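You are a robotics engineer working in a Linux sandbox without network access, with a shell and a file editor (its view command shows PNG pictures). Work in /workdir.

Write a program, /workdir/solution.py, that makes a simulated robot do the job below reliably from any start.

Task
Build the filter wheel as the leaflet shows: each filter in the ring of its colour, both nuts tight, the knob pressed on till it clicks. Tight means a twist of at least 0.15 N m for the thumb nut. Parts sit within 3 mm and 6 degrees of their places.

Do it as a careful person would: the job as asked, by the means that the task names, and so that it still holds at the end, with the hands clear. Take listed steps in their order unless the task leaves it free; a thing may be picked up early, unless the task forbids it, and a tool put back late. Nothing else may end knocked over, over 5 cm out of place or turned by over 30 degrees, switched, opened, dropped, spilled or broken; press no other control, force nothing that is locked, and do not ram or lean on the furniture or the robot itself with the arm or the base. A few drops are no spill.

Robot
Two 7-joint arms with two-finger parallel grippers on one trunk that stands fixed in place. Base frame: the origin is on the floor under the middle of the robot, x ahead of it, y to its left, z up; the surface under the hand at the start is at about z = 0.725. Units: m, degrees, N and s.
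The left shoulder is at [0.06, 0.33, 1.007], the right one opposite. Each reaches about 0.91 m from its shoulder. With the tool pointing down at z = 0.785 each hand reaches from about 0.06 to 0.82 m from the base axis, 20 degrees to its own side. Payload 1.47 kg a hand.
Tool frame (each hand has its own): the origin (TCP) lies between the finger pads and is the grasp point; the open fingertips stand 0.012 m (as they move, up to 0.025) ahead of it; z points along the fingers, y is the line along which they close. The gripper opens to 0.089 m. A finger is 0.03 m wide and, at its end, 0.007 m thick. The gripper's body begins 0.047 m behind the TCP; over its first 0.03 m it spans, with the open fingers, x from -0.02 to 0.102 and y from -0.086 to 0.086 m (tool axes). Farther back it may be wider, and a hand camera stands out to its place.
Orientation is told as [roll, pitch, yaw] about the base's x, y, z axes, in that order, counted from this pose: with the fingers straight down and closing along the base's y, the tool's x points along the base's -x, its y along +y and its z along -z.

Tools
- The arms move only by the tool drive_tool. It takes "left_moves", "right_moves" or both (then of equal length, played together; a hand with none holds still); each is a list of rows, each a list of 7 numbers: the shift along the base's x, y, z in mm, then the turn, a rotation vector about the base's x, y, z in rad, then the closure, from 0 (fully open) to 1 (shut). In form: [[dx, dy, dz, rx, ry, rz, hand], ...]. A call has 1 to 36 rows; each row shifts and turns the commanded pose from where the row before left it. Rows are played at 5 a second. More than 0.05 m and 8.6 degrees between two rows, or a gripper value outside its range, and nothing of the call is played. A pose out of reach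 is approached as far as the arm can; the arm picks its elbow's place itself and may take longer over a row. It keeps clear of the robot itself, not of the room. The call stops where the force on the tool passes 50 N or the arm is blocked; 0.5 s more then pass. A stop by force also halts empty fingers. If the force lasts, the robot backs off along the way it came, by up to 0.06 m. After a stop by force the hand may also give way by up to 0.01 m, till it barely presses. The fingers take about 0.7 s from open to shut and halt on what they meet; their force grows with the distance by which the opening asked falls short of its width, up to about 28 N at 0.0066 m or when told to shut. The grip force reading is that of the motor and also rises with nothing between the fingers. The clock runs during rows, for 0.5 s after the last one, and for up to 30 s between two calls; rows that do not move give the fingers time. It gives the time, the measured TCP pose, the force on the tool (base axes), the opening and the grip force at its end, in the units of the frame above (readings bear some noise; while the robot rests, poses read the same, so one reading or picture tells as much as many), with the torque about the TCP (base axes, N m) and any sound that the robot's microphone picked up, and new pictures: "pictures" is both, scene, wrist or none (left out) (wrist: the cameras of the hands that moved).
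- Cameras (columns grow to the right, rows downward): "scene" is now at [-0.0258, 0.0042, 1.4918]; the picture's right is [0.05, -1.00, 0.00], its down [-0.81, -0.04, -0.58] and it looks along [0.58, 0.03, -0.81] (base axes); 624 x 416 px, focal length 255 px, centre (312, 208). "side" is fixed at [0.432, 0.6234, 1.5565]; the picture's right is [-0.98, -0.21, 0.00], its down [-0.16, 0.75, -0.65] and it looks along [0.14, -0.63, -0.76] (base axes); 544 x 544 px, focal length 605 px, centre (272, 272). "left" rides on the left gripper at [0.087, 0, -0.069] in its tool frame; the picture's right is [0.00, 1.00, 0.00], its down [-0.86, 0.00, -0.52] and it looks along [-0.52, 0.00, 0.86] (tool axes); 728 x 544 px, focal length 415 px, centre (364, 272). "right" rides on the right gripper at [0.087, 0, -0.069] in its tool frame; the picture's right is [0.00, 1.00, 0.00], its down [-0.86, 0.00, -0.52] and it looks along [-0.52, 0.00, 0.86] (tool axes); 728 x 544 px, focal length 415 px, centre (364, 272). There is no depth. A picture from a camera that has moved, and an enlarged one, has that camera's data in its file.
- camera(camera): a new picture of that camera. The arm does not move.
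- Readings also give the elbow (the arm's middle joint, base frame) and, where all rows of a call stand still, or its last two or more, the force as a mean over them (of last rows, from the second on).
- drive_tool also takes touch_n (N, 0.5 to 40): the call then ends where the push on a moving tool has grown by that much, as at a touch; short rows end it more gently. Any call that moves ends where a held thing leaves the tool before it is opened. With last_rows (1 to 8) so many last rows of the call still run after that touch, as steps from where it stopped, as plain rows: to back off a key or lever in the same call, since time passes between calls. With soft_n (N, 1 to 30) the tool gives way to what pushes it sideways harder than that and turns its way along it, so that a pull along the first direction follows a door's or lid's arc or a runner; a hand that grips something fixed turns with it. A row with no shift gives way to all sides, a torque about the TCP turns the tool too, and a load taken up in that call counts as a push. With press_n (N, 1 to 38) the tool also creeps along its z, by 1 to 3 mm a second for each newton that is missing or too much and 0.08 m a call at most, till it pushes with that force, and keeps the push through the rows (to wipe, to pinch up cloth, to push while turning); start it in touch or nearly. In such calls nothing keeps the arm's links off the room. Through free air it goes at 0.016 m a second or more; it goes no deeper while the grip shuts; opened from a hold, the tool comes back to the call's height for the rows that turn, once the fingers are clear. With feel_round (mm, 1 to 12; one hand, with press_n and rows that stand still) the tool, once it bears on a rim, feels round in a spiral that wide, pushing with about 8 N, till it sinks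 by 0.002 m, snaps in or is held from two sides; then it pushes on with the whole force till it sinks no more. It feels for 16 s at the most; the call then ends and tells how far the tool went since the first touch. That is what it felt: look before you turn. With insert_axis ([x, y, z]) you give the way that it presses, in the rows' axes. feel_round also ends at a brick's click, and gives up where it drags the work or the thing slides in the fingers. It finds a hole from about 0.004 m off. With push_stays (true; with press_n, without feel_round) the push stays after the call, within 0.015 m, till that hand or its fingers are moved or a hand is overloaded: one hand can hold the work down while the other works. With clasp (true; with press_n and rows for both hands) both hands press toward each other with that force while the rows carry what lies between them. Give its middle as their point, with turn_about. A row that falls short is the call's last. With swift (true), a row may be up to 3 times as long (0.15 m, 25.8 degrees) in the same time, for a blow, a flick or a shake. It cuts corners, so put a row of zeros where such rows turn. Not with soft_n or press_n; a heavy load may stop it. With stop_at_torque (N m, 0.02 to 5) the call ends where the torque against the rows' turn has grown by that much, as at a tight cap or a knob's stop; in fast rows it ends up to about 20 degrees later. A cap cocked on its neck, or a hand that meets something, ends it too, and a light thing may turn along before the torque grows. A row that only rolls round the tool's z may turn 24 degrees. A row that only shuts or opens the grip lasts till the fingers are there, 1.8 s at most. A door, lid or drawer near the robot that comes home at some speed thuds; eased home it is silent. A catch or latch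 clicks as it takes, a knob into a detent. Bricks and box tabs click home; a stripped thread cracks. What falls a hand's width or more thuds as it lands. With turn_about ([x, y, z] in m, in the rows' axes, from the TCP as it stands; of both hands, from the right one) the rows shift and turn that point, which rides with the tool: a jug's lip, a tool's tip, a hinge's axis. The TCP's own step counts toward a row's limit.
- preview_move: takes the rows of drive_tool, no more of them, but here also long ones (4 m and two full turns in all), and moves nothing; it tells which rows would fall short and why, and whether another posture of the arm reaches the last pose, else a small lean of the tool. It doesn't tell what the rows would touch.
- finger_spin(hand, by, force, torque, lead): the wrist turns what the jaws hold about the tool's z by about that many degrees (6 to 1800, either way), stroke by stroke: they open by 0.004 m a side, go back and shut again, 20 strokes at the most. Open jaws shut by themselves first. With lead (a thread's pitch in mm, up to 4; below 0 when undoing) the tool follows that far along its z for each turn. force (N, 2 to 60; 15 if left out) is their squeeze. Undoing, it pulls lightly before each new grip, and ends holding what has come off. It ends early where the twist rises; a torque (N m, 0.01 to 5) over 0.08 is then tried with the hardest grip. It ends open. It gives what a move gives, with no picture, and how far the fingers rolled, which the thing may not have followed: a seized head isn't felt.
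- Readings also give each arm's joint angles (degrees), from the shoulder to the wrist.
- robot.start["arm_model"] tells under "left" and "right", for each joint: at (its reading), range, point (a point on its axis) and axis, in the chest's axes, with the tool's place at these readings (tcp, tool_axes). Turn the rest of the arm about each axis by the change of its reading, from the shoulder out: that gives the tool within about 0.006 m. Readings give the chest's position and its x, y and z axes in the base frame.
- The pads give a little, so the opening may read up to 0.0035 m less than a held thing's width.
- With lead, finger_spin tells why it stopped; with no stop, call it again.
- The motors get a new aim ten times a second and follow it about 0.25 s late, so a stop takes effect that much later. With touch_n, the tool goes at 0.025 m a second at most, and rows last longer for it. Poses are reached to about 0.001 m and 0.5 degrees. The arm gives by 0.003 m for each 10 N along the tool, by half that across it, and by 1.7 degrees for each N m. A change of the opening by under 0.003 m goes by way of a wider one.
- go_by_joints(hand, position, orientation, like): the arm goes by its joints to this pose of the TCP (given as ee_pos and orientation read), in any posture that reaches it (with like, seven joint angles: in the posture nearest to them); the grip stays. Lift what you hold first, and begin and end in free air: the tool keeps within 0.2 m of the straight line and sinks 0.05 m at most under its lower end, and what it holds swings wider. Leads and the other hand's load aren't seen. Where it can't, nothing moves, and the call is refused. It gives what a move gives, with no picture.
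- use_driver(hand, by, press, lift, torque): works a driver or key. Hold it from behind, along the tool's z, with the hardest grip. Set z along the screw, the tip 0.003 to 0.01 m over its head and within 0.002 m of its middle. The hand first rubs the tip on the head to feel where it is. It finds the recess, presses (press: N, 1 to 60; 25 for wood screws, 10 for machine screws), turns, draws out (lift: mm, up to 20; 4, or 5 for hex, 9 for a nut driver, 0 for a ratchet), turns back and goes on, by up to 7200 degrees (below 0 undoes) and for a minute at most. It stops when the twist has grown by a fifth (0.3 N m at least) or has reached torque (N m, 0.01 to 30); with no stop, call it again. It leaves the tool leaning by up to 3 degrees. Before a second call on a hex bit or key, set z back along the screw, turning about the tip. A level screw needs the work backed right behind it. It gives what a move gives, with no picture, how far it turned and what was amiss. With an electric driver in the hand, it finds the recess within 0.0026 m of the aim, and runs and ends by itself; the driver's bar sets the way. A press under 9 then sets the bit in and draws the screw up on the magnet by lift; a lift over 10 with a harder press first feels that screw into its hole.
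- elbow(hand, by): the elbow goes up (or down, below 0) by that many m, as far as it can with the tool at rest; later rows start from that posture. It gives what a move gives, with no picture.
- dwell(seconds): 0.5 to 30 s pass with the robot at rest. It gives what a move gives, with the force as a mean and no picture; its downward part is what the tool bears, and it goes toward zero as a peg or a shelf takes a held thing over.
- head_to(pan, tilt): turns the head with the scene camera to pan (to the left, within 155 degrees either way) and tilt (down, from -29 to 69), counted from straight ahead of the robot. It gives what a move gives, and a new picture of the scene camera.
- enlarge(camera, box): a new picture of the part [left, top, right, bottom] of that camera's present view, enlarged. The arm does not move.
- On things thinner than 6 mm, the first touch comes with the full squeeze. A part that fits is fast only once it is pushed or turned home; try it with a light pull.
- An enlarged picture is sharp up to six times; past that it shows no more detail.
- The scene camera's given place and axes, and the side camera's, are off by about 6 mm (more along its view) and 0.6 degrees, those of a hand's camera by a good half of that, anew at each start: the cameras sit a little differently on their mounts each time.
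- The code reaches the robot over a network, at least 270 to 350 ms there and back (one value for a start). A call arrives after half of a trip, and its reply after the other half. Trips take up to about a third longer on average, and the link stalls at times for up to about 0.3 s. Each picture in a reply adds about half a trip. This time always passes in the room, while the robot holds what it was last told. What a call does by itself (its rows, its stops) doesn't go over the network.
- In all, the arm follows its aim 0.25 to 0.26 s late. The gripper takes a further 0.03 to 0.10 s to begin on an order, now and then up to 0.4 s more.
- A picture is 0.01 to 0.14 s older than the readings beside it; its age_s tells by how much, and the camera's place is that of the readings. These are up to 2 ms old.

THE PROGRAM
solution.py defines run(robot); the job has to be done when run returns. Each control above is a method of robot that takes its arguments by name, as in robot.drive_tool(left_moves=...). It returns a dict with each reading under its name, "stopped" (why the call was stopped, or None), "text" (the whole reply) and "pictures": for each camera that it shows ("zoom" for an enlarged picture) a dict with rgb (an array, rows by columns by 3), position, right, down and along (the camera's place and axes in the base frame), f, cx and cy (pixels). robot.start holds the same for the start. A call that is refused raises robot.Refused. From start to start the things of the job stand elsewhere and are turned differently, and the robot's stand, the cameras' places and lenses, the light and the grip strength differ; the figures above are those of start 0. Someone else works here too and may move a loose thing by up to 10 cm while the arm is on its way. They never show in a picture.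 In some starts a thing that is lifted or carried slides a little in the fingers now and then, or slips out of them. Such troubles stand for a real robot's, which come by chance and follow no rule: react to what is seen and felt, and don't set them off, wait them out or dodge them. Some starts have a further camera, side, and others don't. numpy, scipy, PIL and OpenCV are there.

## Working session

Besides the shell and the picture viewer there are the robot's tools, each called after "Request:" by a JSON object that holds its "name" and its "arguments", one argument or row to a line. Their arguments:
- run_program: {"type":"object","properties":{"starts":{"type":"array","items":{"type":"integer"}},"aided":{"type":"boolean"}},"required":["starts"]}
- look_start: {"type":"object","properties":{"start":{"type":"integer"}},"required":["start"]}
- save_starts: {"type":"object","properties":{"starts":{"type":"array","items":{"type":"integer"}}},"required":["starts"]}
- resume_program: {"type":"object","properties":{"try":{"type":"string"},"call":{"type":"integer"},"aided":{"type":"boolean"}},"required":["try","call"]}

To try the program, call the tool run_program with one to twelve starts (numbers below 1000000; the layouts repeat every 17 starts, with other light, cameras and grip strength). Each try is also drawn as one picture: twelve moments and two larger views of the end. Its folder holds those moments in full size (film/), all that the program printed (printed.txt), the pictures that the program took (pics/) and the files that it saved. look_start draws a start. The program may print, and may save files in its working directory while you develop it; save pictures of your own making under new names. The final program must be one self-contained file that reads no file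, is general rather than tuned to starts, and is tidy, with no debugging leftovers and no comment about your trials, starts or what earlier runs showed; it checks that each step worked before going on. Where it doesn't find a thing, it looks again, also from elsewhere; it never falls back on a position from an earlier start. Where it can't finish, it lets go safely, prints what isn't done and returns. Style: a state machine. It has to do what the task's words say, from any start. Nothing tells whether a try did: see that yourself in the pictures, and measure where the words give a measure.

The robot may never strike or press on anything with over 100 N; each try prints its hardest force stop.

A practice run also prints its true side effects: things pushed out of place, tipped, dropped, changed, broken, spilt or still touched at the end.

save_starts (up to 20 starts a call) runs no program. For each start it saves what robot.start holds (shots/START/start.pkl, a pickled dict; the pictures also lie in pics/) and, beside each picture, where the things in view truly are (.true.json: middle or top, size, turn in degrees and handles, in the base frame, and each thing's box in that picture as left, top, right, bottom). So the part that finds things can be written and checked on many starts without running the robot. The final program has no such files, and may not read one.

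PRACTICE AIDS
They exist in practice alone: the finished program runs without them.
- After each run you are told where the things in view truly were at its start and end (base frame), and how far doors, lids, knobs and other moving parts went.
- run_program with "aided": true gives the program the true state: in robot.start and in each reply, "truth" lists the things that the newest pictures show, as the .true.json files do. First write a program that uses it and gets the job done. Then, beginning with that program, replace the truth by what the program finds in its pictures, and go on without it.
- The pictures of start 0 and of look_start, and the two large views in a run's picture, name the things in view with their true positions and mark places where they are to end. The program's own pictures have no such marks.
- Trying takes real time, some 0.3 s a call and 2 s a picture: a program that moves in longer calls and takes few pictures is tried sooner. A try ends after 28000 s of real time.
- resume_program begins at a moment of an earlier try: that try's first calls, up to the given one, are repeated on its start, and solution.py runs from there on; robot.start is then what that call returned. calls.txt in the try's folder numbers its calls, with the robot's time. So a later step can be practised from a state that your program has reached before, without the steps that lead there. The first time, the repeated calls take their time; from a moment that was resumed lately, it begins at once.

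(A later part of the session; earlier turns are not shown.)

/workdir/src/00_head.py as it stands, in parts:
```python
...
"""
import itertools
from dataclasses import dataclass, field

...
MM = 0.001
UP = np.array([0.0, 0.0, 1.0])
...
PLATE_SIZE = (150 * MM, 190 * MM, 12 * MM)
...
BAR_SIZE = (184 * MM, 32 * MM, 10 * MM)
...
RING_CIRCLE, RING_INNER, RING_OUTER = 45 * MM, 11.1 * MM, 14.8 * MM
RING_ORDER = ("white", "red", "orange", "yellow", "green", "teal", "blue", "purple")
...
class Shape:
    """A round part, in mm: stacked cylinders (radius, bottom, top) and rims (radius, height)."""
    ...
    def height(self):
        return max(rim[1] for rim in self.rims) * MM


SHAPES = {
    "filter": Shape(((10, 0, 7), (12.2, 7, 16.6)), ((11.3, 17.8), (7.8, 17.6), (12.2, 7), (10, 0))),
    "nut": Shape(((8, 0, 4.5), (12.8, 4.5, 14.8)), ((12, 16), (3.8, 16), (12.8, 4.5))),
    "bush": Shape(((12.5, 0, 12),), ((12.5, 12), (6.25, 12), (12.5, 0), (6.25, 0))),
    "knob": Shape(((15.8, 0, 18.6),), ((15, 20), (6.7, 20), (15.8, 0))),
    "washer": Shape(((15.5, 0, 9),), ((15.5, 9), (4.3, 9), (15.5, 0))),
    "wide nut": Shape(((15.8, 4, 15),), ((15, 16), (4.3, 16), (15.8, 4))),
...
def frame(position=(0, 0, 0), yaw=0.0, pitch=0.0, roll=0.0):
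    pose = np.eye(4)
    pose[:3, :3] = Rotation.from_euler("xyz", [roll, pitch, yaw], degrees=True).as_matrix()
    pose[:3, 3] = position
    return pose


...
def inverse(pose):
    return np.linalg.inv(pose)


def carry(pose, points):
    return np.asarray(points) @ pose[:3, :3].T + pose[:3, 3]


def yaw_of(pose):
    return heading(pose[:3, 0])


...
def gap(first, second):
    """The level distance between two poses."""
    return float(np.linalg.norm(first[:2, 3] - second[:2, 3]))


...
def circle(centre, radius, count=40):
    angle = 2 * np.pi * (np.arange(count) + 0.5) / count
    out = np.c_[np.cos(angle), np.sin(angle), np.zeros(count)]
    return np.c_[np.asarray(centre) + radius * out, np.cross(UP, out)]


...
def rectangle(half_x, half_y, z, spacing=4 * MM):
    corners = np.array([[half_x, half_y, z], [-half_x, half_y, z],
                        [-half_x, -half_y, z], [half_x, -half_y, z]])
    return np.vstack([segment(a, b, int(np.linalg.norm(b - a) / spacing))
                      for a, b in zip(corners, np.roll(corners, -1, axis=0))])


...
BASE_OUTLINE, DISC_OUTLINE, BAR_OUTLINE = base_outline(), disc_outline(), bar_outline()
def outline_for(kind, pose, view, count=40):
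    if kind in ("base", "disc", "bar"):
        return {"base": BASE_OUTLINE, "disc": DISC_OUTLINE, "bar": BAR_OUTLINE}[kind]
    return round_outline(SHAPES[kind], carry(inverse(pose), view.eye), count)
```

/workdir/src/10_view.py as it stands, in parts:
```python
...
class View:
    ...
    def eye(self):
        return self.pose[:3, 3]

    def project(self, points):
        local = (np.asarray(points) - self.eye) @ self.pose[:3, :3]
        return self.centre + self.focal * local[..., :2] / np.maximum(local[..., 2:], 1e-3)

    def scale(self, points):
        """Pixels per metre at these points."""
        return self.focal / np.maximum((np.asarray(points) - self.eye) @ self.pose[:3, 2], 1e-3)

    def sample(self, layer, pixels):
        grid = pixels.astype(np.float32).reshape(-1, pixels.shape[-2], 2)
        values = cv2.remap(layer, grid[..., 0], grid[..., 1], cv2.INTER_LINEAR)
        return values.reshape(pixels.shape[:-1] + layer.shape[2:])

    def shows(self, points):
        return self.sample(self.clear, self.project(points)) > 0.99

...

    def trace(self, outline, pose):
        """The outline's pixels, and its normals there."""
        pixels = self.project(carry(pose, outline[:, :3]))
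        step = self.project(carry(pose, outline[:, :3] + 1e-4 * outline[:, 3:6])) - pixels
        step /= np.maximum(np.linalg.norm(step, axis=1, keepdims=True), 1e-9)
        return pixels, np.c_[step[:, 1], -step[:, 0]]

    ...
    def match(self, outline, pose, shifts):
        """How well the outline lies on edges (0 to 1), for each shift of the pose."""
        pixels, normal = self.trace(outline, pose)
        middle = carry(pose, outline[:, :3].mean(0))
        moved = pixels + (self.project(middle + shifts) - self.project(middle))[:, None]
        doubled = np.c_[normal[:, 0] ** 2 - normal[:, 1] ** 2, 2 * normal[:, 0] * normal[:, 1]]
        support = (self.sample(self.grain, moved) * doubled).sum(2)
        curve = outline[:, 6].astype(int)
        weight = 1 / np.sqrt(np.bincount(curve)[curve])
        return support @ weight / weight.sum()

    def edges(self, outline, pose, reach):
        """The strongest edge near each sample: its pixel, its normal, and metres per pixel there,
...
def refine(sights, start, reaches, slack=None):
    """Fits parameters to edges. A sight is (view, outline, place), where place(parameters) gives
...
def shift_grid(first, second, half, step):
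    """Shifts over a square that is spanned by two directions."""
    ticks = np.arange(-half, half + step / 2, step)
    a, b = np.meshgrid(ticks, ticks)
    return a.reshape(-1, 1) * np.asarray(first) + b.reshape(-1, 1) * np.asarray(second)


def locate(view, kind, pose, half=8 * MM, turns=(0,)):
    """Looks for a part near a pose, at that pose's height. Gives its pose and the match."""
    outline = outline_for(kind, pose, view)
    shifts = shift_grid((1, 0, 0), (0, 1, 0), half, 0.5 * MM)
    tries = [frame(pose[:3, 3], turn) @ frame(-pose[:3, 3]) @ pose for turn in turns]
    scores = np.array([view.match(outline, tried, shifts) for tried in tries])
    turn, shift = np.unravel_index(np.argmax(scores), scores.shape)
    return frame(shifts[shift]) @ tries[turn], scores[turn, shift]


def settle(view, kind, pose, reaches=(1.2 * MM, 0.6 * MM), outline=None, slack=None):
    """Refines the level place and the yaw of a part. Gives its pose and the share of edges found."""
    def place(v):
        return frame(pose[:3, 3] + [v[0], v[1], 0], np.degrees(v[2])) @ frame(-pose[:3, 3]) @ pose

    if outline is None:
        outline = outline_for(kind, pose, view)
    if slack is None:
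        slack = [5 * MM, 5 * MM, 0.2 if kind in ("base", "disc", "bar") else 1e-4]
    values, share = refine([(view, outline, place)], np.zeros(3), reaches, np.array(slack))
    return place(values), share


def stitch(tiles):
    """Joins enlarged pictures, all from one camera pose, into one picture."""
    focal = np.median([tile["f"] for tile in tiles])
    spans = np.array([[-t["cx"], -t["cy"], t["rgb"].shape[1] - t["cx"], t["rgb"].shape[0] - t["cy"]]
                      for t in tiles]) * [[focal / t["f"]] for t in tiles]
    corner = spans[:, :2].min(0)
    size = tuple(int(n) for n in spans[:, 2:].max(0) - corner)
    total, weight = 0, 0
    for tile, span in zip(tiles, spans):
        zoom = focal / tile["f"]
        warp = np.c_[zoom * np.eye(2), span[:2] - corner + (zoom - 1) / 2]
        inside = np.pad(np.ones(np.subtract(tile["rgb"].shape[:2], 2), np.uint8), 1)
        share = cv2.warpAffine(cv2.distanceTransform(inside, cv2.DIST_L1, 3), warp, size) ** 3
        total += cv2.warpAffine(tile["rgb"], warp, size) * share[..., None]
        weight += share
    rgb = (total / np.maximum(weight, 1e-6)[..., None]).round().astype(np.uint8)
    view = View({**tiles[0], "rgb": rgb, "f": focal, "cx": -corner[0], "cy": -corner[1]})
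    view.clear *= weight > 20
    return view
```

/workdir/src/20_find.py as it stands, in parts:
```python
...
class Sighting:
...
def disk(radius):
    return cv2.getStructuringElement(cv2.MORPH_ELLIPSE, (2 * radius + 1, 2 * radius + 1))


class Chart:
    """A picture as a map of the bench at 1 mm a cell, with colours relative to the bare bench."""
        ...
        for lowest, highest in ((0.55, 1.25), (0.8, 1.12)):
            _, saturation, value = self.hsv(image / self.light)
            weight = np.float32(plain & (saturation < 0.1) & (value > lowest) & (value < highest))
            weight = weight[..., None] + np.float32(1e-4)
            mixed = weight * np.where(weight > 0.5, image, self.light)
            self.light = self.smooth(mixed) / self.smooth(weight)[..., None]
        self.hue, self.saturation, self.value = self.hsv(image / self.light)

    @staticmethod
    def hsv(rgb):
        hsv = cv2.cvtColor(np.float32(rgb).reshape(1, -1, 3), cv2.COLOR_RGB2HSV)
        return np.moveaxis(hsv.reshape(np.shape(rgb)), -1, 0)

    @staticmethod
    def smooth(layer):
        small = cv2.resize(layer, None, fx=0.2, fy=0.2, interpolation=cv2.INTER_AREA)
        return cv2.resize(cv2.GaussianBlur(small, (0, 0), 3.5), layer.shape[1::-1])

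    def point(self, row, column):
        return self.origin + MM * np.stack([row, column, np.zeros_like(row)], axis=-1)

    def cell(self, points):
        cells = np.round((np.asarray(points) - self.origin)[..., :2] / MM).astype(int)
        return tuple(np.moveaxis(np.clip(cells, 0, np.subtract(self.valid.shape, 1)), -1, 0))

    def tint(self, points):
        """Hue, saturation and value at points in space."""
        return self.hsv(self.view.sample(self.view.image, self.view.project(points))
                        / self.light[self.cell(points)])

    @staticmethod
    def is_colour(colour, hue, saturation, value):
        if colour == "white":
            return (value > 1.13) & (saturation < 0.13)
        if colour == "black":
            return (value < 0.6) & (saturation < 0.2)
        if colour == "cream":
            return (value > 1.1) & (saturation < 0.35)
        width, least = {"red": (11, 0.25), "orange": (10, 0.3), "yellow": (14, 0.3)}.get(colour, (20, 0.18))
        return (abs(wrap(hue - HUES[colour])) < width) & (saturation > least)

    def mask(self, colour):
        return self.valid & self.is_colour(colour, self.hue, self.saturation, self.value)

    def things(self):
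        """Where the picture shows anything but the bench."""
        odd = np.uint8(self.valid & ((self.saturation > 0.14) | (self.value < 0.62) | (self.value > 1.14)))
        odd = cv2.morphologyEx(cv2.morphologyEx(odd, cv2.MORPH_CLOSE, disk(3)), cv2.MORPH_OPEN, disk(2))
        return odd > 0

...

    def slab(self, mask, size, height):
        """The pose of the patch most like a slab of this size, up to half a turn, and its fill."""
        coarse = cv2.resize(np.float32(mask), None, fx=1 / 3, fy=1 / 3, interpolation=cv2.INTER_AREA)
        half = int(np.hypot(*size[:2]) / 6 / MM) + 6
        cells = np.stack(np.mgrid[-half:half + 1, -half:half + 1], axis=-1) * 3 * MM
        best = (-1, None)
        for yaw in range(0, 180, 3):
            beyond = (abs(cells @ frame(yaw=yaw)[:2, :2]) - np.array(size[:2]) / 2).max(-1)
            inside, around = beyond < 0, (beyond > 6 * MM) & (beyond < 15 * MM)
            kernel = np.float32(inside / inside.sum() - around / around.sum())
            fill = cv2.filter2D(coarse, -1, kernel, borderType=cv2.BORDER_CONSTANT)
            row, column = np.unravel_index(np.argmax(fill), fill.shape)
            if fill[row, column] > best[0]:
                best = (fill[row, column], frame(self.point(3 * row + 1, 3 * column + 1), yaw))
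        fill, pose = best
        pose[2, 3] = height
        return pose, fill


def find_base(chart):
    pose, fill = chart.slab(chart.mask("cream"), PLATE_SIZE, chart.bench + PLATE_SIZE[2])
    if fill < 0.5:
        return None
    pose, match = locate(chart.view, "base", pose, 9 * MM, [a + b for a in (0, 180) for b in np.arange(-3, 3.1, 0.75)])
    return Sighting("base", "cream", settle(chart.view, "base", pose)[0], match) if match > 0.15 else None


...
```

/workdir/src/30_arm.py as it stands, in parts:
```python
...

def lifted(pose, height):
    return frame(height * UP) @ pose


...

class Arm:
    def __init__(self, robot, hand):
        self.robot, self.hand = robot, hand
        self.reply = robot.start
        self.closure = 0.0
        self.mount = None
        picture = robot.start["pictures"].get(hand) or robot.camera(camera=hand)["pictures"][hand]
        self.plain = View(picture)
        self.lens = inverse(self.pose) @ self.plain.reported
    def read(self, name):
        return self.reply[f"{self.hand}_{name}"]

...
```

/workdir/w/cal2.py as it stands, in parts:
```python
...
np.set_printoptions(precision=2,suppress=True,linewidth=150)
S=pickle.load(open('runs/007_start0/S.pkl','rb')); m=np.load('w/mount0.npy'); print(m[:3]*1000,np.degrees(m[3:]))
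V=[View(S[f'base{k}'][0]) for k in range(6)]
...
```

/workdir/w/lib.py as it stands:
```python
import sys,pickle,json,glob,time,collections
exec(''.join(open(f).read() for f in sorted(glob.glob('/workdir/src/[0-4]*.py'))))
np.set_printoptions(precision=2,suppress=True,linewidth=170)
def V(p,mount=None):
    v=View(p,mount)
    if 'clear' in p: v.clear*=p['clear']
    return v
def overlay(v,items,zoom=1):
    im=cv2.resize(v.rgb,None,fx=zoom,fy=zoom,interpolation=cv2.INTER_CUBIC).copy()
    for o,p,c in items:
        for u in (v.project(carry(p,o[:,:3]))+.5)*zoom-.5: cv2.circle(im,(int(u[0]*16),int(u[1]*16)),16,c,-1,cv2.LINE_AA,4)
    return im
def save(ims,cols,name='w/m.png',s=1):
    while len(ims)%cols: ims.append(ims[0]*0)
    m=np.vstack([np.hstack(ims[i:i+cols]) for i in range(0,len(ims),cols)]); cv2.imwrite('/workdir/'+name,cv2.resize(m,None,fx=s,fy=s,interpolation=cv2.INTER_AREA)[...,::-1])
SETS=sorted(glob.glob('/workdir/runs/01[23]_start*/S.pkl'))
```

```bash
cd /workdir; cat > w/c8.py <<'E'
exec(open('w/lib.py').read())
for f in sorted(glob.glob('runs/014*/S.pkl')):
    S=pickle.load(open(f,'rb')); n=int(f.split('start')[1].split('/')[0])
    for h in('left','right'):
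      H=[S[h,'hand',k] for k in range(9)]; C=[V(S[h,'base',k]).reported for k in range(9)]
      A=np.vstack([np.c_[x[:3,:3],np.eye(3)] for x in H]); b=np.concatenate([(c-x)[:3,3] for c,x in zip(C,H)])
      s=np.linalg.lstsq(A,b,rcond=None)[0]; r=(b-A@s).reshape(-1,3)*1e3
      print(n,h,s*1e3,r.std(0))
      if n==23: print(((b.reshape(-1,3)-np.array([x[:3,:3]@[-.087,0,.069] for x in H]))*1e3).T)
E
python3 w/c8.py; python3 - <<'E'
import pickle,numpy as np,json
s=pickle.load(open('/workdir/shots/0/start.pkl','rb')); print({k:v for k,v in s['pictures']['left'].items() if k!='rgb'}); print(s['text'][:1500])
E
```

```text
0 left [-86.93   0.06  69.17  -0.49   0.16   0.5 ] [0.53 0.35 0.2 ]
0 right [-86.92   0.08  69.96   0.65  -0.59  -1.5 ] [0.2  0.29 0.34]
22 left [-86.53   0.18  70.27  -0.17   0.51  -0.31] [0.18 0.12 0.36]
22 right [-86.62  -0.01  69.82  -0.53  -1.03  -1.24] [0.32 0.23 0.28]
23 left [-85.39  -0.1   66.41  -0.07   0.27   1.04] [0.18 0.25 0.29]
[[ 1.4   0.53 -0.36 -0.33 -0.58  0.29 -0.06 -1.51  1.7 ]
 [ 0.91  1.88  0.53  0.95 -0.98 -1.72 -2.09  1.17  0.94]
 [-1.3  -1.5  -1.89 -1.44 -1.6  -1.85 -1.3  -1.5  -1.66]]
23 right [-86.75  -0.09  69.92  -0.48  -0.65  -1.  ] [0.41 0.23 0.3 ]
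[[-0.46 -0.98 -0.43 -1.75 -0.01 -0.27 -0.47 -0.89 -0.04]
 [-0.48 -0.52 -1.08 -0.86 -0.55 -1.16 -0.72 -0.38 -0.61]
 [ 0.05 -0.2  -0.72  0.08  0.3   0.2  -0.06 -0.55 -0.13]]
{'position': array([0.37  , 0.0727, 1.0665]), 'right': array([-4.e-04,  1.e+00,  5.e-04]), 'down': array([8.563e-01, 1.000e-04, 5.166e-01]), 'along': array([ 5.166e-01,  7.000e-04, -8.563e-01]), 'f': 414.8, 'cx': 364.0, 'cy': 272.0, 'age_s': 0.078}
time: 0.0
left_ee_pos: [0.4572, 0.0728, 0.9968]
left_orientation: [0.0, 0.0, 0.0]
left_force: [-0.9, -0.2, -0.1]
left_wrist_torque: [-0.01, -0.01, 0.02]
left_gripper_width: 0.0888
left_finger_force: 0.0
left_joint angles: [27.1, -0.4, 5.8, 112.4, 0.0, 68.0, -147.0]
left_elbow: [0.1025, 0.3022, 1.3023]
right_ee_pos: [0.3914, -0.2468, 1.063]
right_orientation: [0.0, 0.0, 0.0]
right_force: [0.4, 0.8, 0.2]
right_wrist_torque: [-0.03, -0.05, 0.0]
right_gripper_width: 0.0888
right_finger_force: 0.2
right_joint angles: [74.5, -41.0, -42.5, 125.1, -26.4, 87.8, -139.1]
right_elbow: [0.0528, -0.4982, 1.2552]
chest position: [-0.0, -0.0001, 1.0069]
chest axes: [[1.0, 0.0004, 0.0], [-0.0004, 1.0, 0.0], [0.0, 0.0, 1.0]]
head pan, tilt: [3.1, 54.3]
```

```bash
cd /workdir; python3 - <<'E'
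import re
p='src/10_view.py'; s=open(p).read()
s=s.replace('''    def trace(self, outline, pose):''','''    def coarser(self, point, detail):
        """This view, shrunk if need be till a pixel spans about that much at the point."""
        zoom = 1 / (detail * self.scale(point))
        if zoom > 0.8:
            return self
        view = copy.copy(self)
        view.image, view.clear = (cv2.resize(layer, None, fx=zoom, fy=zoom, interpolation=cv2.INTER_AREA)
                                  for layer in (self.image, self.clear))
        view.image = cv2.GaussianBlur(view.image, (0, 0), 0.7)
        view.focal, view.centre, view._grain = zoom * self.focal, zoom * (self.centre + 0.5) - 0.5, None
        return view

    def trace(self, outline, pose):''')
s=s.replace('''        support = (self.sample(self.grain, moved) * doubled).sum(2)
        curve = outline[:, 6].astype(int)
        weight = 1 / np.sqrt(np.bincount(curve)[curve])
        return support @ weight / weight.sum()
''','''        curve = outline[:, 6].astype(int)
        weight = 1 / np.sqrt(np.bincount(curve)[curve])
        support = self.sample(self.grain, moved).reshape(len(shifts), -1)
        return support @ np.float32(doubled * weight[:, None] / weight.sum()).ravel()
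''')
s=s.replace('''        moved = pixels + (self.project(middle + shifts) - self.project(middle))[:, None]
''','''        moved = np.float32(pixels) + np.float32(self.project(middle + shifts) - self.project(middle))[:, None]
''')
s=s.replace('''        grid = pixels.astype(np.float32).reshape(-1, pixels.shape[-2], 2)
        values = cv2.remap(layer, grid[..., 0], grid[..., 1], cv2.INTER_LINEAR)
''','''        grid = np.asarray(pixels, np.float32).reshape(-1, pixels.shape[-2], 2)
        values = cv2.remap(layer, grid, None, cv2.INTER_LINEAR)
''')
a=s.index('def locate('); b=s.index('def settle(')
s=s[:a]+'''def locate(view, kind, pose, half=8 * MM, turns=(0,), step=0.5 * MM):
    """Looks for a part near a pose, at that pose's height. Gives its pose and the match."""
    view = view.coarser(pose[:3, 3], step)
    outline = outline_for(kind, pose, view)
    shifts = shift_grid((1, 0, 0), (0, 1, 0), half, step)
    tries = [turned(pose, turn) for turn in turns]
    scores = np.array([view.match(outline, tried, shifts) for tried in tries])
    turn, shift = np.unravel_index(np.argmax(scores), scores.shape)
    return frame(shifts[shift]) @ tries[turn], scores[turn, shift]


'''+s[b:]
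s=s.replace("return frame(pose[:3, 3] + [v[0], v[1], 0], np.degrees(v[2])) @ frame(-pose[:3, 3]) @ pose","return frame([v[0], v[1], 0]) @ turned(pose, np.degrees(v[2]))")
s=s.replace('''        total += cv2.warpAffine(tile["rgb"], warp, size) * share[..., None]
        weight += share
''','''        layer = np.float32(cv2.warpAffine(tile["rgb"], warp, size))
        overlap = (share > 20) & (weight > 20)
        if overlap.any():
            layer *= np.median(total[overlap] / weight[overlap, None] / (layer[overlap] + 0.5), axis=0)
        total += layer * share[..., None]
        weight += share
''').replace('''[..., None]).round().astype(np.uint8)
    view = View''','''[..., None])
    view = View''').replace('"""Joins enlarged pictures, all from one camera pose, into one picture."""','"""Joins enlarged pictures, all from one camera pose, into one evenly exposed picture."""')
open(p,'w').write(s)
p='src/00_head.py'; s=open(p).read()
s=s.replace("import itertools\n","import copy\nimport itertools\n")
s=s.replace('''def yaw_of(pose):''','''def turned(pose, angle):
    """The pose, turned about the upright through its origin."""
    return frame(pose[:3, 3], angle) @ frame(-pose[:3, 3]) @ pose


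def lifted(pose, height):
    return frame(height * UP) @ pose


def at_height(pose, z):
    return lifted(pose, z - pose[2, 3])


def yaw_of(pose):''')
open(p,'w').write(s)
p='src/30_arm.py'; s=open(p).read()
a=s.index('def lifted('); b=s.index('class Arm:'); s=s[:a]+s[b:]
open(p,'w').write(s)
p='src/20_find.py'; s=open(p).read()
a=s.index('    def things(self)'); b=s.index('    def slab(')
s=s[:a]+'''    @staticmethod
    def is_bench(hue, saturation, value):
        return (saturation < 0.14) & (value > 0.62) & (value < 1.14)

    def things(self):
        """Where the picture shows anything but the bench."""
        odd = np.uint8(self.valid & ~self.is_bench(self.hue, self.saturation, self.value))
        odd = cv2.morphologyEx(cv2.morphologyEx(odd, cv2.MORPH_CLOSE, disk(3)), cv2.MORPH_OPEN, disk(2))
        return odd > 0

    def spots(self, mask, smallest, largest):
        """The middles of a mask's round patches, with radii between the given ones in mm."""
        solid = cv2.morphologyEx(np.uint8(mask), cv2.MORPH_CLOSE, disk(2))
        cv2.drawContours(solid, cv2.findContours(solid, cv2.RETR_EXTERNAL, cv2.CHAIN_APPROX_NONE)[0], -1, 1, -1)
        depth = cv2.GaussianBlur(cv2.distanceTransform(solid, cv2.DIST_L2, 5), (0, 0), 2)
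        peaks = (depth == ndimage.maximum_filter(depth, 2 * smallest + 5)) & (depth > smallest) & (depth < largest)
        return list(self.point(*cv2.connectedComponentsWithStats(np.uint8(peaks))[3][1:].T[::-1]))

    def stands_free(self, point, radius):
        """Whether bare bench shows round most of a thing."""
        around = circle([*point[:2], self.bench], radius + 9 * MM)[:, :3]
        shown = self.view.shows(around)
        return shown.mean() > 0.3 and self.is_bench(*self.tint(around[shown])).mean() > 0.4

'''+s[b:]
a=s.index('def find_base(')
s=s[:a]+'''def find_slab(chart, kind, colour, size, height):
    pose, fill = chart.slab(chart.mask(colour), size, height)
    turns = [half + fine for half in (0, 180) for fine in np.arange(-3, 3.1, 0.75)]
    pose, match = locate(chart.view, kind, pose, 9 * MM, turns, 0.75 * MM)
    if fill < 0.45 or match < 0.15:
        return []
    return [Sighting(kind, colour, settle(chart.view, kind, pose)[0], match)]


def find_base(chart):
    return find_slab(chart, "base", "cream", PLATE_SIZE, chart.bench + PLATE_SIZE[2])


def find_bar(chart):
    return find_slab(chart, "bar", "blue", BAR_SIZE, chart.bench)


def paint_share(chart, kind, colour, pose):
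    """The share of a part's painted face in view that has the colour it should have."""
    if kind == "disc":
        face = DISC_OUTLINE[:, :3] + np.cross(UP, DISC_OUTLINE[:, 3:6]) * (RING_OUTER - RING_INNER) / 2
        colours = np.array(RING_ORDER)[DISC_OUTLINE[:, 6].astype(int)]
    else:
        face = (rectangle(BAR_SIZE[0] / 2 - 4 * MM, BAR_SIZE[1] / 2 - 4 * MM, BAR_SIZE[2]) if kind == "bar"
                else circle(SHAPES[kind].height * UP, 0.78 * SHAPES[kind].radius))[:, :3]
        colours = np.full(len(face), colour)
    face = carry(pose, face)
    tints, shown = chart.tint(face), chart.view.shows(face)
    right = sum((chart.is_colour(c, *tints) & shown & (colours == c)).sum() for c in set(colours))
    return right / max(shown.sum(), 0.3 * len(face))


def find_disc(chart):
    found = []
    for spot in chart.spots(chart.things(), 35, 75):
        if chart.stands_free(spot, SHAPES["disc"].radius):
            pose, _ = locate(chart.view, "disc", frame([*spot[:2], chart.bench]), 10 * MM,
                             np.arange(0, 45, 1.5), 1 * MM)
            pose = max((turned(pose, 45 * k) for k in range(len(RING_ORDER))),
                       key=lambda tried: paint_share(chart, "disc", "black", tried))
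            found.append(Sighting("disc", "black", pose, paint_share(chart, "disc", "black", pose)))
    return [sighting for sighting in found if sighting.match > 0.45]


KINDS_BY_COLOUR = {"yellow": ("filter", "nut", "bush", "washer"), "green": ("filter", "wide nut"),
                   "black": ("knob",)}


def identify(chart, colour, point, half=11 * MM):
    """The small round part of this colour that stands near a point, if there is one."""
    options = [Sighting(kind, colour, *locate(chart.view, kind, frame([*point[:2], chart.bench]), half))
               for kind in KINDS_BY_COLOUR.get(colour, ("filter",))]
    best = max(options, key=lambda option: option.match)
    if best.match < 0.25 or paint_share(chart, best.kind, colour, best.pose) < 0.5:
        return None
    best.pose = settle(chart.view, best.kind, best.pose, (0.8 * MM,))[0]
    return best


def find_round_parts(chart):
    """The small round parts that stand on the bench, the best matches first."""
    found = [identify(chart, colour, spot) for colour in RING_ORDER + ("black",)
             for spot in chart.spots(chart.mask(colour), 6, 21) if chart.stands_free(spot, 15 * MM)]
    kept = []
    for sighting in sorted(filter(None, found), key=lambda s: -s.match):
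        if all(gap(sighting.pose, other.pose) > 20 * MM for other in kept):
            kept.append(sighting)
    return kept


'''
open(p,'w').write(s)
E
cat > w/t2.py <<'E'
exec(open('w/lib.py').read())
def ident(n):
    return {'spacer bush':('bush','yellow'),'thumb nut':('nut','yellow'),'wheel knob':('knob','black'),'clamp washer':('washer','yellow'),'rotor thumb nut':('wide nut','green'),'filter disc':('disc','black'),'bridge bar':('bar','blue')}.get(n) or ('filter',n.split()[0])
def tiles(d):
    T=[]
    for f in sorted(glob.glob(d+'/pics/*zoom.png'))[:6]:
        j=json.load(open(f[:-3]+'json')); j['rgb']=cv2.imread(f)[...,::-1].copy(); T.append(j)
    return T
def truth(n):
    T={}
    for f in glob.glob(f'shots/{n%17}/pics/*.true.json'):
        for t in json.load(open(f))['things']: T[tuple(t['centre'])]=t
    return list(T.values())
if __name__=='__main__':
  st=collections.defaultdict(list)
  for d in sum((sorted(glob.glob(a)) for a in sys.argv[1:]),[]):
    n=int(d.split('start')[1]); t0=time.time(); v=stitch(tiles(d)); ch=Chart(v,.725); b=find_base(ch)[0]
    tb=frame([round((b.pose[0,3]-.585)/.05)*.05+.585,round((b.pose[1,3]-.02)/.05)*.05+.02,.737])
    v.pose=tb@inverse(b.pose)@v.pose; ch=Chart(v,.725)
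    F=find_round_parts(ch)+find_disc(ch)+find_bar(ch); T=truth(n); errs=[]
    for t in T:
        near=[f for f in F if np.hypot(*(f.pose[:2,3]-t['centre'][:2]))<0.022]
        ok=[f for f in near if (f.kind,f.colour)==ident(t['name'])]
        if ok: st[t['name']].append(ok[0].match); errs.append(np.hypot(*(ok[0].pose[:2,3]-t['centre'][:2])))
        elif t['name'] not in('rotor',): print('MISS',n,t['name'],[(f.kind,f.colour,round(float(f.match),2)) for f in near])
    print(n,round(time.time()-t0,1),'maxerr',round(max(errs)*1e3,1),'false',[(f.kind,f.colour,round(float(f.match),2),f.pose[:2,3].round(2).tolist()) for f in F if all(np.hypot(*(f.pose[:2,3]-t['centre'][:2]))>0.022 for t in T)])
  for k,v in st.items(): print(k,np.percentile(v,[0,50]).round(2),end='; ')
E
timeout 550 python3 -u w/t2.py 'runs/01[23]_start*' runs/014_start22
```

```text
0 5.6 maxerr 6.8 false [('knob', 'black', 0.51, [0.81, -0.55]), ('filter', 'blue', 0.27, [0.64, 0.17]), ('filter', 'white', 0.25, [0.93, -0.35])]
3 4.7 maxerr 1.4 false [('washer', 'yellow', 0.54, [0.46, 0.36]), ('filter', 'orange', 0.5, [0.48, 0.34]), ('knob', 'black', 0.45, [0.82, -0.45]), ('wide nut', 'green', 0.45, [0.45, 0.39]), ('filter', 'red', 0.39, [0.52, 0.35]), ('filter', 'blue', 0.39, [0.5, 0.43]), ('filter', 'white', 0.3, [0.93, -0.36]), ('filter', 'white', 0.3, [0.93, -0.17])]
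23 4.5 maxerr 3.2 false [('knob', 'black', 0.46, [0.87, -0.56])]
25 5.9 maxerr 4.2 false [('washer', 'yellow', 0.53, [0.46, 0.39]), ('filter', 'orange', 0.48, [0.48, 0.39]), ('knob', 'black', 0.45, [0.82, -0.4]), ('filter', 'green', 0.41, [0.43, 0.41]), ('filter', 'blue', 0.4, [0.45, 0.47]), ('filter', 'blue', 0.26, [0.49, -0.53])]
27 5.3 maxerr 2.5 false [('wide nut', 'green', 0.8, [0.63, -0.42]), ('knob', 'black', 0.44, [0.87, -0.57]), ('filter', 'blue', 0.26, [0.36, 0.1])]
31 4.8 maxerr 3.1 false [('washer', 'yellow', 0.86, [0.55, -0.37]), ('wide nut', 'green', 0.79, [0.63, -0.37]), ('filter', 'purple', 0.44, [0.56, 0.3]), ('knob', 'black', 0.43, [0.87, -0.5])]
22 5.0 maxerr 2.7 false [('washer', 'yellow', 0.86, [0.56, -0.47]), ('wide nut', 'green', 0.78, [0.63, -0.47])]
spacer bush [0.81 0.85]; filter disc [1. 1.]; purple filter [0.73 0.75]; blue filter [0.76 0.78]; teal filter [0.75 0.77]; green filter [0.73 0.76]; yellow filter [0.73 0.75]; orange filter [0.73 0.75]; red filter [0.75 0.77]; white filter [0.5  0.62]; bridge bar [0.73 0.84]; thumb nut [0.71 0.79]; wheel knob [0.59 0.65]; clamp washer [0.82 0.85]; rotor thumb nut [0.79 0.8 ]; 
```

```bash
cd /workdir; cat > w/o1.py <<'E'
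exec(open('w/lib.py').read())
m=np.load('w/mount0.npy'); print(m)
S=pickle.load(open('runs/007_start0/S.pkl','rb')); H=pickle.load(open('runs/009_start0/S.pkl','rb')); N=pickle.load(open('runs/010_start0/S.pkl','rb'))
print(list(H),list(N),type(S['knob0']))
ims=[]
def fit(v,kind,p):
    p,mt=locate(v,kind,p,6*MM); o=outline_for(kind,p,v,64)
    q,sh=refine([(v,o,lambda q:frame(q)@p)],np.zeros(3),np.array([.8,.5,.3,.3])*MM,np.array([3,3,3])*MM)
    p=frame(q)@p; fd,nr,w=v.edges(o,p,.4*MM); px,_=v.trace(o,p); out=np.sign(((v.project(carry(p,o[:,:3]+1e-4*np.cross(o[:,3:6],UP)))-px)*nr).sum(1))
    r=((fd-px)*nr).sum(1)*w/MM*out
    print(kind,round(mt,2),q*1e3,round(sh,2),[(int(c),int(((o[:,6]==c)&(w>0)).sum()),np.median(r[(o[:,6]==c)&(w>0)]).round(2).item()) for c in set(o[:,6]) if ((o[:,6]==c)&(w>0)).any()])
    ims.append(overlay(v,[(o,p,(255,0,255))]))
g=lambda x:x[0] if isinstance(x,tuple) else x
fit(V(g(S['knob0']),m),'knob',frame([.72,-.008,.725])); 
fit(V(g(S['knob1']),m),'knob',frame([.72,-.008,.725]))
for D,k,kind,h in((H,'bush','bush',4),(H,'teal','filter',10),(H,'blue','filter',10),(N,'nut0','nut',7)):
    pic,i=D[k]; fit(V(pic,m),kind,frame(i['p']-[0,0,(25+h)*MM]))
save(ims,3,s=.85)
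E
python3 w/o1.py
```

```text
[-0.  0. -0.  0.  0.  0.]
['bush', 'disc', 'blue', 'green', 'teal', 'purple'] ['bar', 'nut0', 'nut1', 'knob'] <class 'tuple'>
knob 0.77 [ 0.08 -0.12  1.47] 0.47 [(0, 38, 0.11), (1, 49, -0.04), (2, 12, -0.11)]
knob 0.65 [ 1.07  0.4  -1.59] 0.64 [(0, 28, 0.08), (1, 61, 0.0), (2, 17, -0.06), (3, 10, 0.0)]
bush 0.54 [-0.4  -1.55  1.76] 0.66 [(0, 50, -0.02), (1, 44, 0.24), (2, 29, 0.02), (4, 8, 0.0)]
filter 0.65 [ 0.69  0.52 -1.6 ] 0.59 [(0, 57, -0.01), (1, 31, 0.12), (2, 20, -0.03), (3, 23, 0.03), (4, 10, 0.0)]
filter 0.58 [-0.02  0.21 -0.14] 0.59 [(0, 49, -0.06), (1, 44, 0.08), (2, 24, 0.03), (3, 18, -0.04), (4, 10, 0.0)]
nut 0.61 [-0.9   0.51 -0.94] 0.6 [(0, 43, 0.02), (1, 45, 0.01), (2, 21, -0.11), (3, 9, 0.0)]
```

View /workdir/w/m.png

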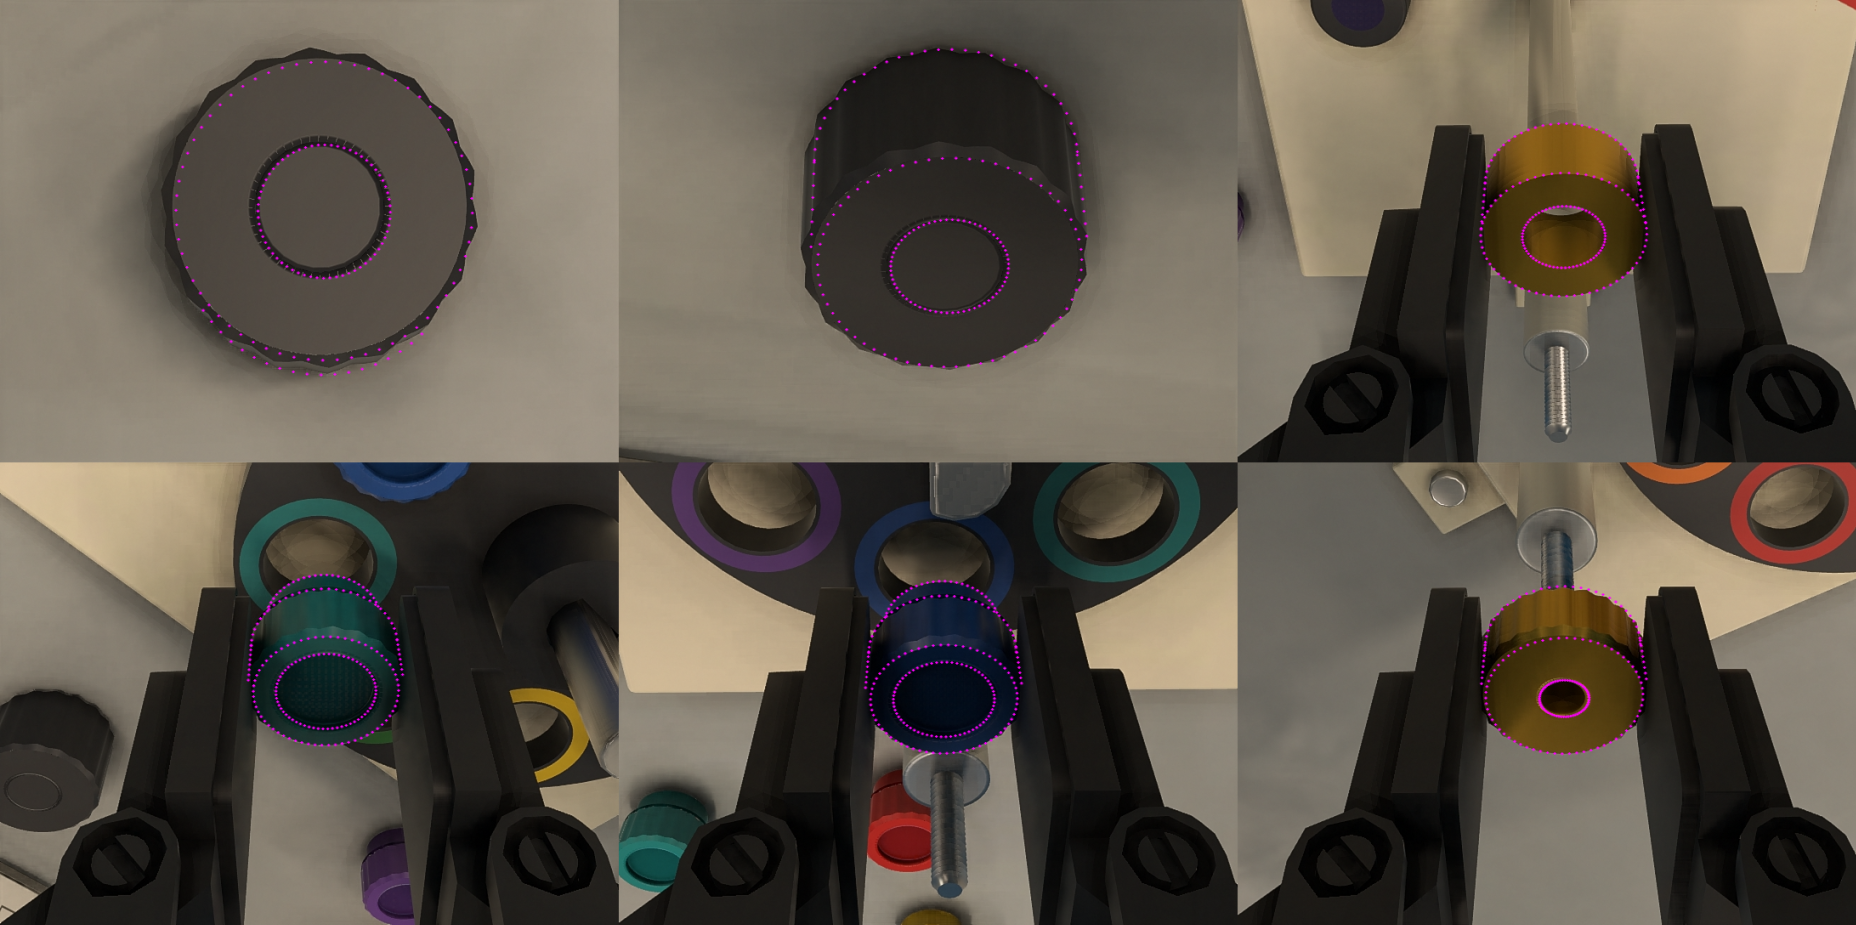

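```bash
cd /workdir; cat > w/o2.py <<'E'
exec(open('w/lib.py').read())
from scipy.optimize import minimize
from scipy.signal import find_peaks
m=np.load('w/mount0.npy')
S=pickle.load(open('runs/007_start0/S.pkl','rb')); N=pickle.load(open('runs/010_start0/S.pkl','rb'))
def prof(v,c,z,rs,a0=0,a1=360):
    a=np.radians(np.linspace(a0,a1,180)); P=np.stack([c[0]+rs[:,None]*np.cos(a),c[1]+rs[:,None]*np.sin(a),z+0*rs[:,None]*a],-1)
    I=v.sample(v.image,v.project(P)); return np.linalg.norm(np.gradient(I,axis=0),axis=2).mean(1)
for k,xy,h in(('knob',(.72,-.008),20),('nut',None,16),('filt',None,17.8),('bush',(.641,-.104),12)):
  for i in (0,1):
    v=V(S[k+str(i)][0],m); kind={'filt':'filter'}.get(k,k); z=.725+h*MM
    d=v.pose[:3,:3]@np.r_[(np.array([364,272])-v.centre)/v.focal,1]; c=v.eye+d*(z-.008-v.eye[2])/d[2]
    p,_=locate(v,kind,frame([*c[:2],.725]),8*MM); p,_=settle(v,kind,p); rs=np.arange(2,18,.05)*MM
    r=minimize(lambda q:-(prof(v,p[:2,3]+q*MM,z,rs)**2).sum(),[0.1,0.1],method='Nelder-Mead',options=dict(xatol=.01,initial_simplex=[[0,0],[.3,0],[0,.3]]))
    g=prof(v,p[:2,3]+r.x*MM,z,rs); pk=find_peaks(g,prominence=g.max()*.08)[0]
    print(k,i,(p[:2,3]*1e3+r.x),'settle err',-r.x,[(round(float(rs[j]*1e3),2),round(float(g[j]),1)) for j in pk])
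E
python3 w/o2.py
```

```text
knob 0 [719.34  -7.54] settle err [-0.5  -0.25] [(6.15, 15.4), (6.65, 3.6), (7.2, 11.4), (15.0, 15.5), (16.0, 7.7)]
knob 1 [718.56  -7.61] settle err [0.81 0.61] [(6.05, 2.1), (7.15, 2.0), (15.8, 6.6)]
nut 0 [469.28  32.04] settle err [-0.01  0.02] [(3.4, 15.2), (4.05, 30.8), (12.0, 57.8), (12.95, 7.6)]
nut 1 [469.08  32.16] settle err [0.2  0.06] [(3.35, 16.9), (4.05, 10.2), (11.95, 16.2)]
filt 0 [ 426.87 -128.71] settle err [0.22 0.51] [(7.2, 57.1), (8.05, 11.0), (8.6, 10.7), (11.05, 13.2), (12.0, 10.3)]
filt 1 [ 426.78 -128.72] settle err [0.42 0.07] [(8.0, 10.6), (8.55, 3.6), (11.0, 6.5)]
bush 0 [ 640.75 -104.51] settle err [ 0.02 -0.02] [(6.45, 56.7), (12.5, 47.5)]
bush 1 [ 640.49 -104.17] settle err [-0.  0.] [(6.5, 18.5), (12.5, 13.2)]
```

```bash
cd /workdir; python3 - <<'E'
p='src/00_head.py'; s=open(p).read()
a=s.index('SHAPES = {'); b=s.index('    "washer"')
s=s[:a]+'''SHAPES = {
    "filter": Shape(((10, 0, 7), (12, 7, 17)), ((11, 18), (8.6, 18), (8, 17.4), (11.9, 7), (10, 0))),
    "nut": Shape(((8, 0, 4.5), (12.8, 4.5, 15)), ((12, 16), (4.05, 16), (3.4, 15.35), (12.7, 4.5))),
    "bush": Shape(((12.5, 0, 12),), ((12.5, 12), (6.5, 12), (12.5, 0), (6.5, 0))),
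    "knob": Shape(((15.9, 0, 19),), ((15, 20), (7.2, 20), (6.15, 20), (15.8, 0))),
'''+s[b:]
open(p,'w').write(s)
E
cat > w/o3.py <<'E'
exec(open('w/lib.py').read())
m=np.load('w/mount0.npy')
S=pickle.load(open('runs/007_start0/S.pkl','rb')); H=pickle.load(open('runs/009_start0/S.pkl','rb')); N=pickle.load(open('runs/010_start0/S.pkl','rb'))
def fit(v,kind,p):
    p0,m0=locate(v,kind,p,8*MM); p1,m1=locate(v,kind,p0,1*MM,step=.15*MM); p2,sh=settle(v,kind,p1,(.3*MM,.25*MM))
    o=outline_for(kind,p2,v,64); fd,nr,w=v.edges(o,p2,.4*MM); px,_=v.trace(o,p2); out=np.sign(((v.project(carry(p2,o[:,:3]+1e-4*np.cross(o[:,3:6],UP)))-px)*nr).sum(1))
    r=((fd-px)*nr).sum(1)*w/MM*out
    zs=np.arange(-3,3.1,.5); ray=(p2[:3,3]-v.eye)/(p2[2,3]-v.eye[2]); 
    sc=[locate(v,kind,frame(ray*z*MM)@p2,.45*MM,step=.15*MM)[1] for z in zs]
    print(kind,p0[:2,3]*1e3,round(m0,2),(p1-p0)[:2,3]*1e3,round(m1,2),p2[:2,3]*1e3,round(sh,2),'bestz',zs[np.argmax(sc)],[np.median(r[(o[:,6]==c)&(w>0)]).round(2).item() for c in set(o[:,6]) if ((o[:,6]==c)&(w>0)).any()])
    return overlay(v,[(o,p2,(255,0,255))])
for k,xy in(('knob',(.72,-.008)),('nut',(.47,.032)),('filt',(.427,-.129)),('bush',(.641,-.104))):
  for i in (0,1): fit(V(S[k+str(i)][0],m),{'filt':'filter'}.get(k,k),frame([*xy,.725]))
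for D,k,kind,h in((H,'bush','bush',4),(H,'teal','filter',10),(H,'blue','filter',10),(H,'purple','filter',10),(N,'nut0','nut',7),(N,'nut1','nut',7),(N,'knob','knob',7)):
    pic,i=D[k]; print(i['p'][:2]*1e3,end=' '); fit(V(pic,m),kind,frame(i['p']-[0,0,(25+h)*MM]))
E
python3 w/o3.py;  timeout 550 python3 -u w/t2.py 'runs/012_start*' 'runs/013_start2[35]' | tail -1
```

```text
knob [719.5  -7.5] 0.81 [-0.1 -0.1] 0.79 [719.33  -7.54] 0.89 bestz 0.5 [0.0, 0.02, -0.02, -0.05]
knob [719.5  -7.5] 0.65 [-0.25  0.05] 0.64 [719.35  -7.45] 0.7 bestz 0.5 [-0.01, -0.01, 0.0, -0.1, 0.0]
nut [469.  32.] 0.88 [0.35 0.05] 0.78 [469.29  32.02] 0.82 bestz 0.0 [0.02, 0.01, 0.06, -0.03, 0.0]
nut [469.  32.] 0.78 [0.35 0.2 ] 0.7 [469.11  32.14] 0.56 bestz 0.5 [-0.02, 0.02, 0.07, -0.1, 0.0]
filter [ 427.  -128.5] 0.81 [ 0.05 -0.25] 0.72 [ 427.01 -128.79] 0.84 bestz 1.0 [-0.01, 0.04, 0.0, 0.04, 0.0]
filter [ 427.  -128.5] 0.73 [-0.55 -0.25] 0.64 [ 426.59 -128.76] 0.68 bestz -0.5 [-0.05, -0.02, 0.08, 0.0, -0.09, 0.0]
bush [ 641.  -104.5] 0.91 [-0.1 -0.1] 0.87 [ 640.75 -104.51] 0.87 bestz -1.5 [0.01, -0.03, -0.13]
bush [ 640.5 -104. ] 0.85 [ 0.05 -0.1 ] 0.83 [ 640.49 -104.16] 0.88 bestz -0.5 [-0.02, -0.02, -0.01, 0.0]
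[585.  21.] bush [584.5  22.5] 0.57 [-0.1   0.05] 0.63 [584.33  22.64] 0.39 bestz 1.5 [0.08, 0.03, 0.24, 0.0]
[616.3 -10.9] filter [616.3  -9.9] 0.65 [-0.1 -0.4] 0.55 [616.23 -10.17] 0.52 bestz 0.0 [-0.0, -0.11, 0.06, 0.1, 0.04, 0.0]
[584.3 -25.2] filter [583.8 -27.7] 0.58 [0.05 0.35] 0.56 [583.93 -27.47] 0.52 bestz 0.0 [0.14, -0.17, -0.01, 0.01, -0.04, 0.0]
[553.4 -11.4] filter [553.4 -12.4] 0.61 [0.2  0.35] 0.53 [553.62 -12.04] 0.38 bestz -2.5 [-0.01, -0.04, 0.06, 0.01, -0.17, 0.0]
[584.   96.2] nut [583.5  96.2] 0.66 [-0.25  0.35] 0.64 [583.19  96.7 ] 0.48 bestz -1.0 [-0.0, -0.07, 0.02, -0.01, 0.0]
[584.1 -55.9] nut [582.6 -55.4] 0.7 [-0.25  0.5 ] 0.61 [582.46 -54.88] 0.36 bestz 2.0 [0.08, -0.15, -0.11, -0.01, 0.0]
[584.9  19.9] knob [585.4  11.9] 0.08 [0.8  0.35] 0.07 [586.09  12.08] 0.09 bestz 2.0 [-0.09, 0.04, 0.03, -0.09, 0.0]
spacer bush [0.81 0.84]; filter disc [1. 1.]; purple filter [0.74 0.75]; blue filter [0.76 0.77]; teal filter [0.76 0.78]; green filter [0.71 0.76]; yellow filter [0.75 0.77]; orange filter [0.74 0.76]; red filter [0.75 0.78]; white filter [0.59 0.63]; bridge bar [0.73 0.83]; thumb nut [0.77 0.81]; wheel knob [0.47 0.52]; clamp washer [0.82 0.84]; rotor thumb nut [0.79 0.8 ]; 
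```

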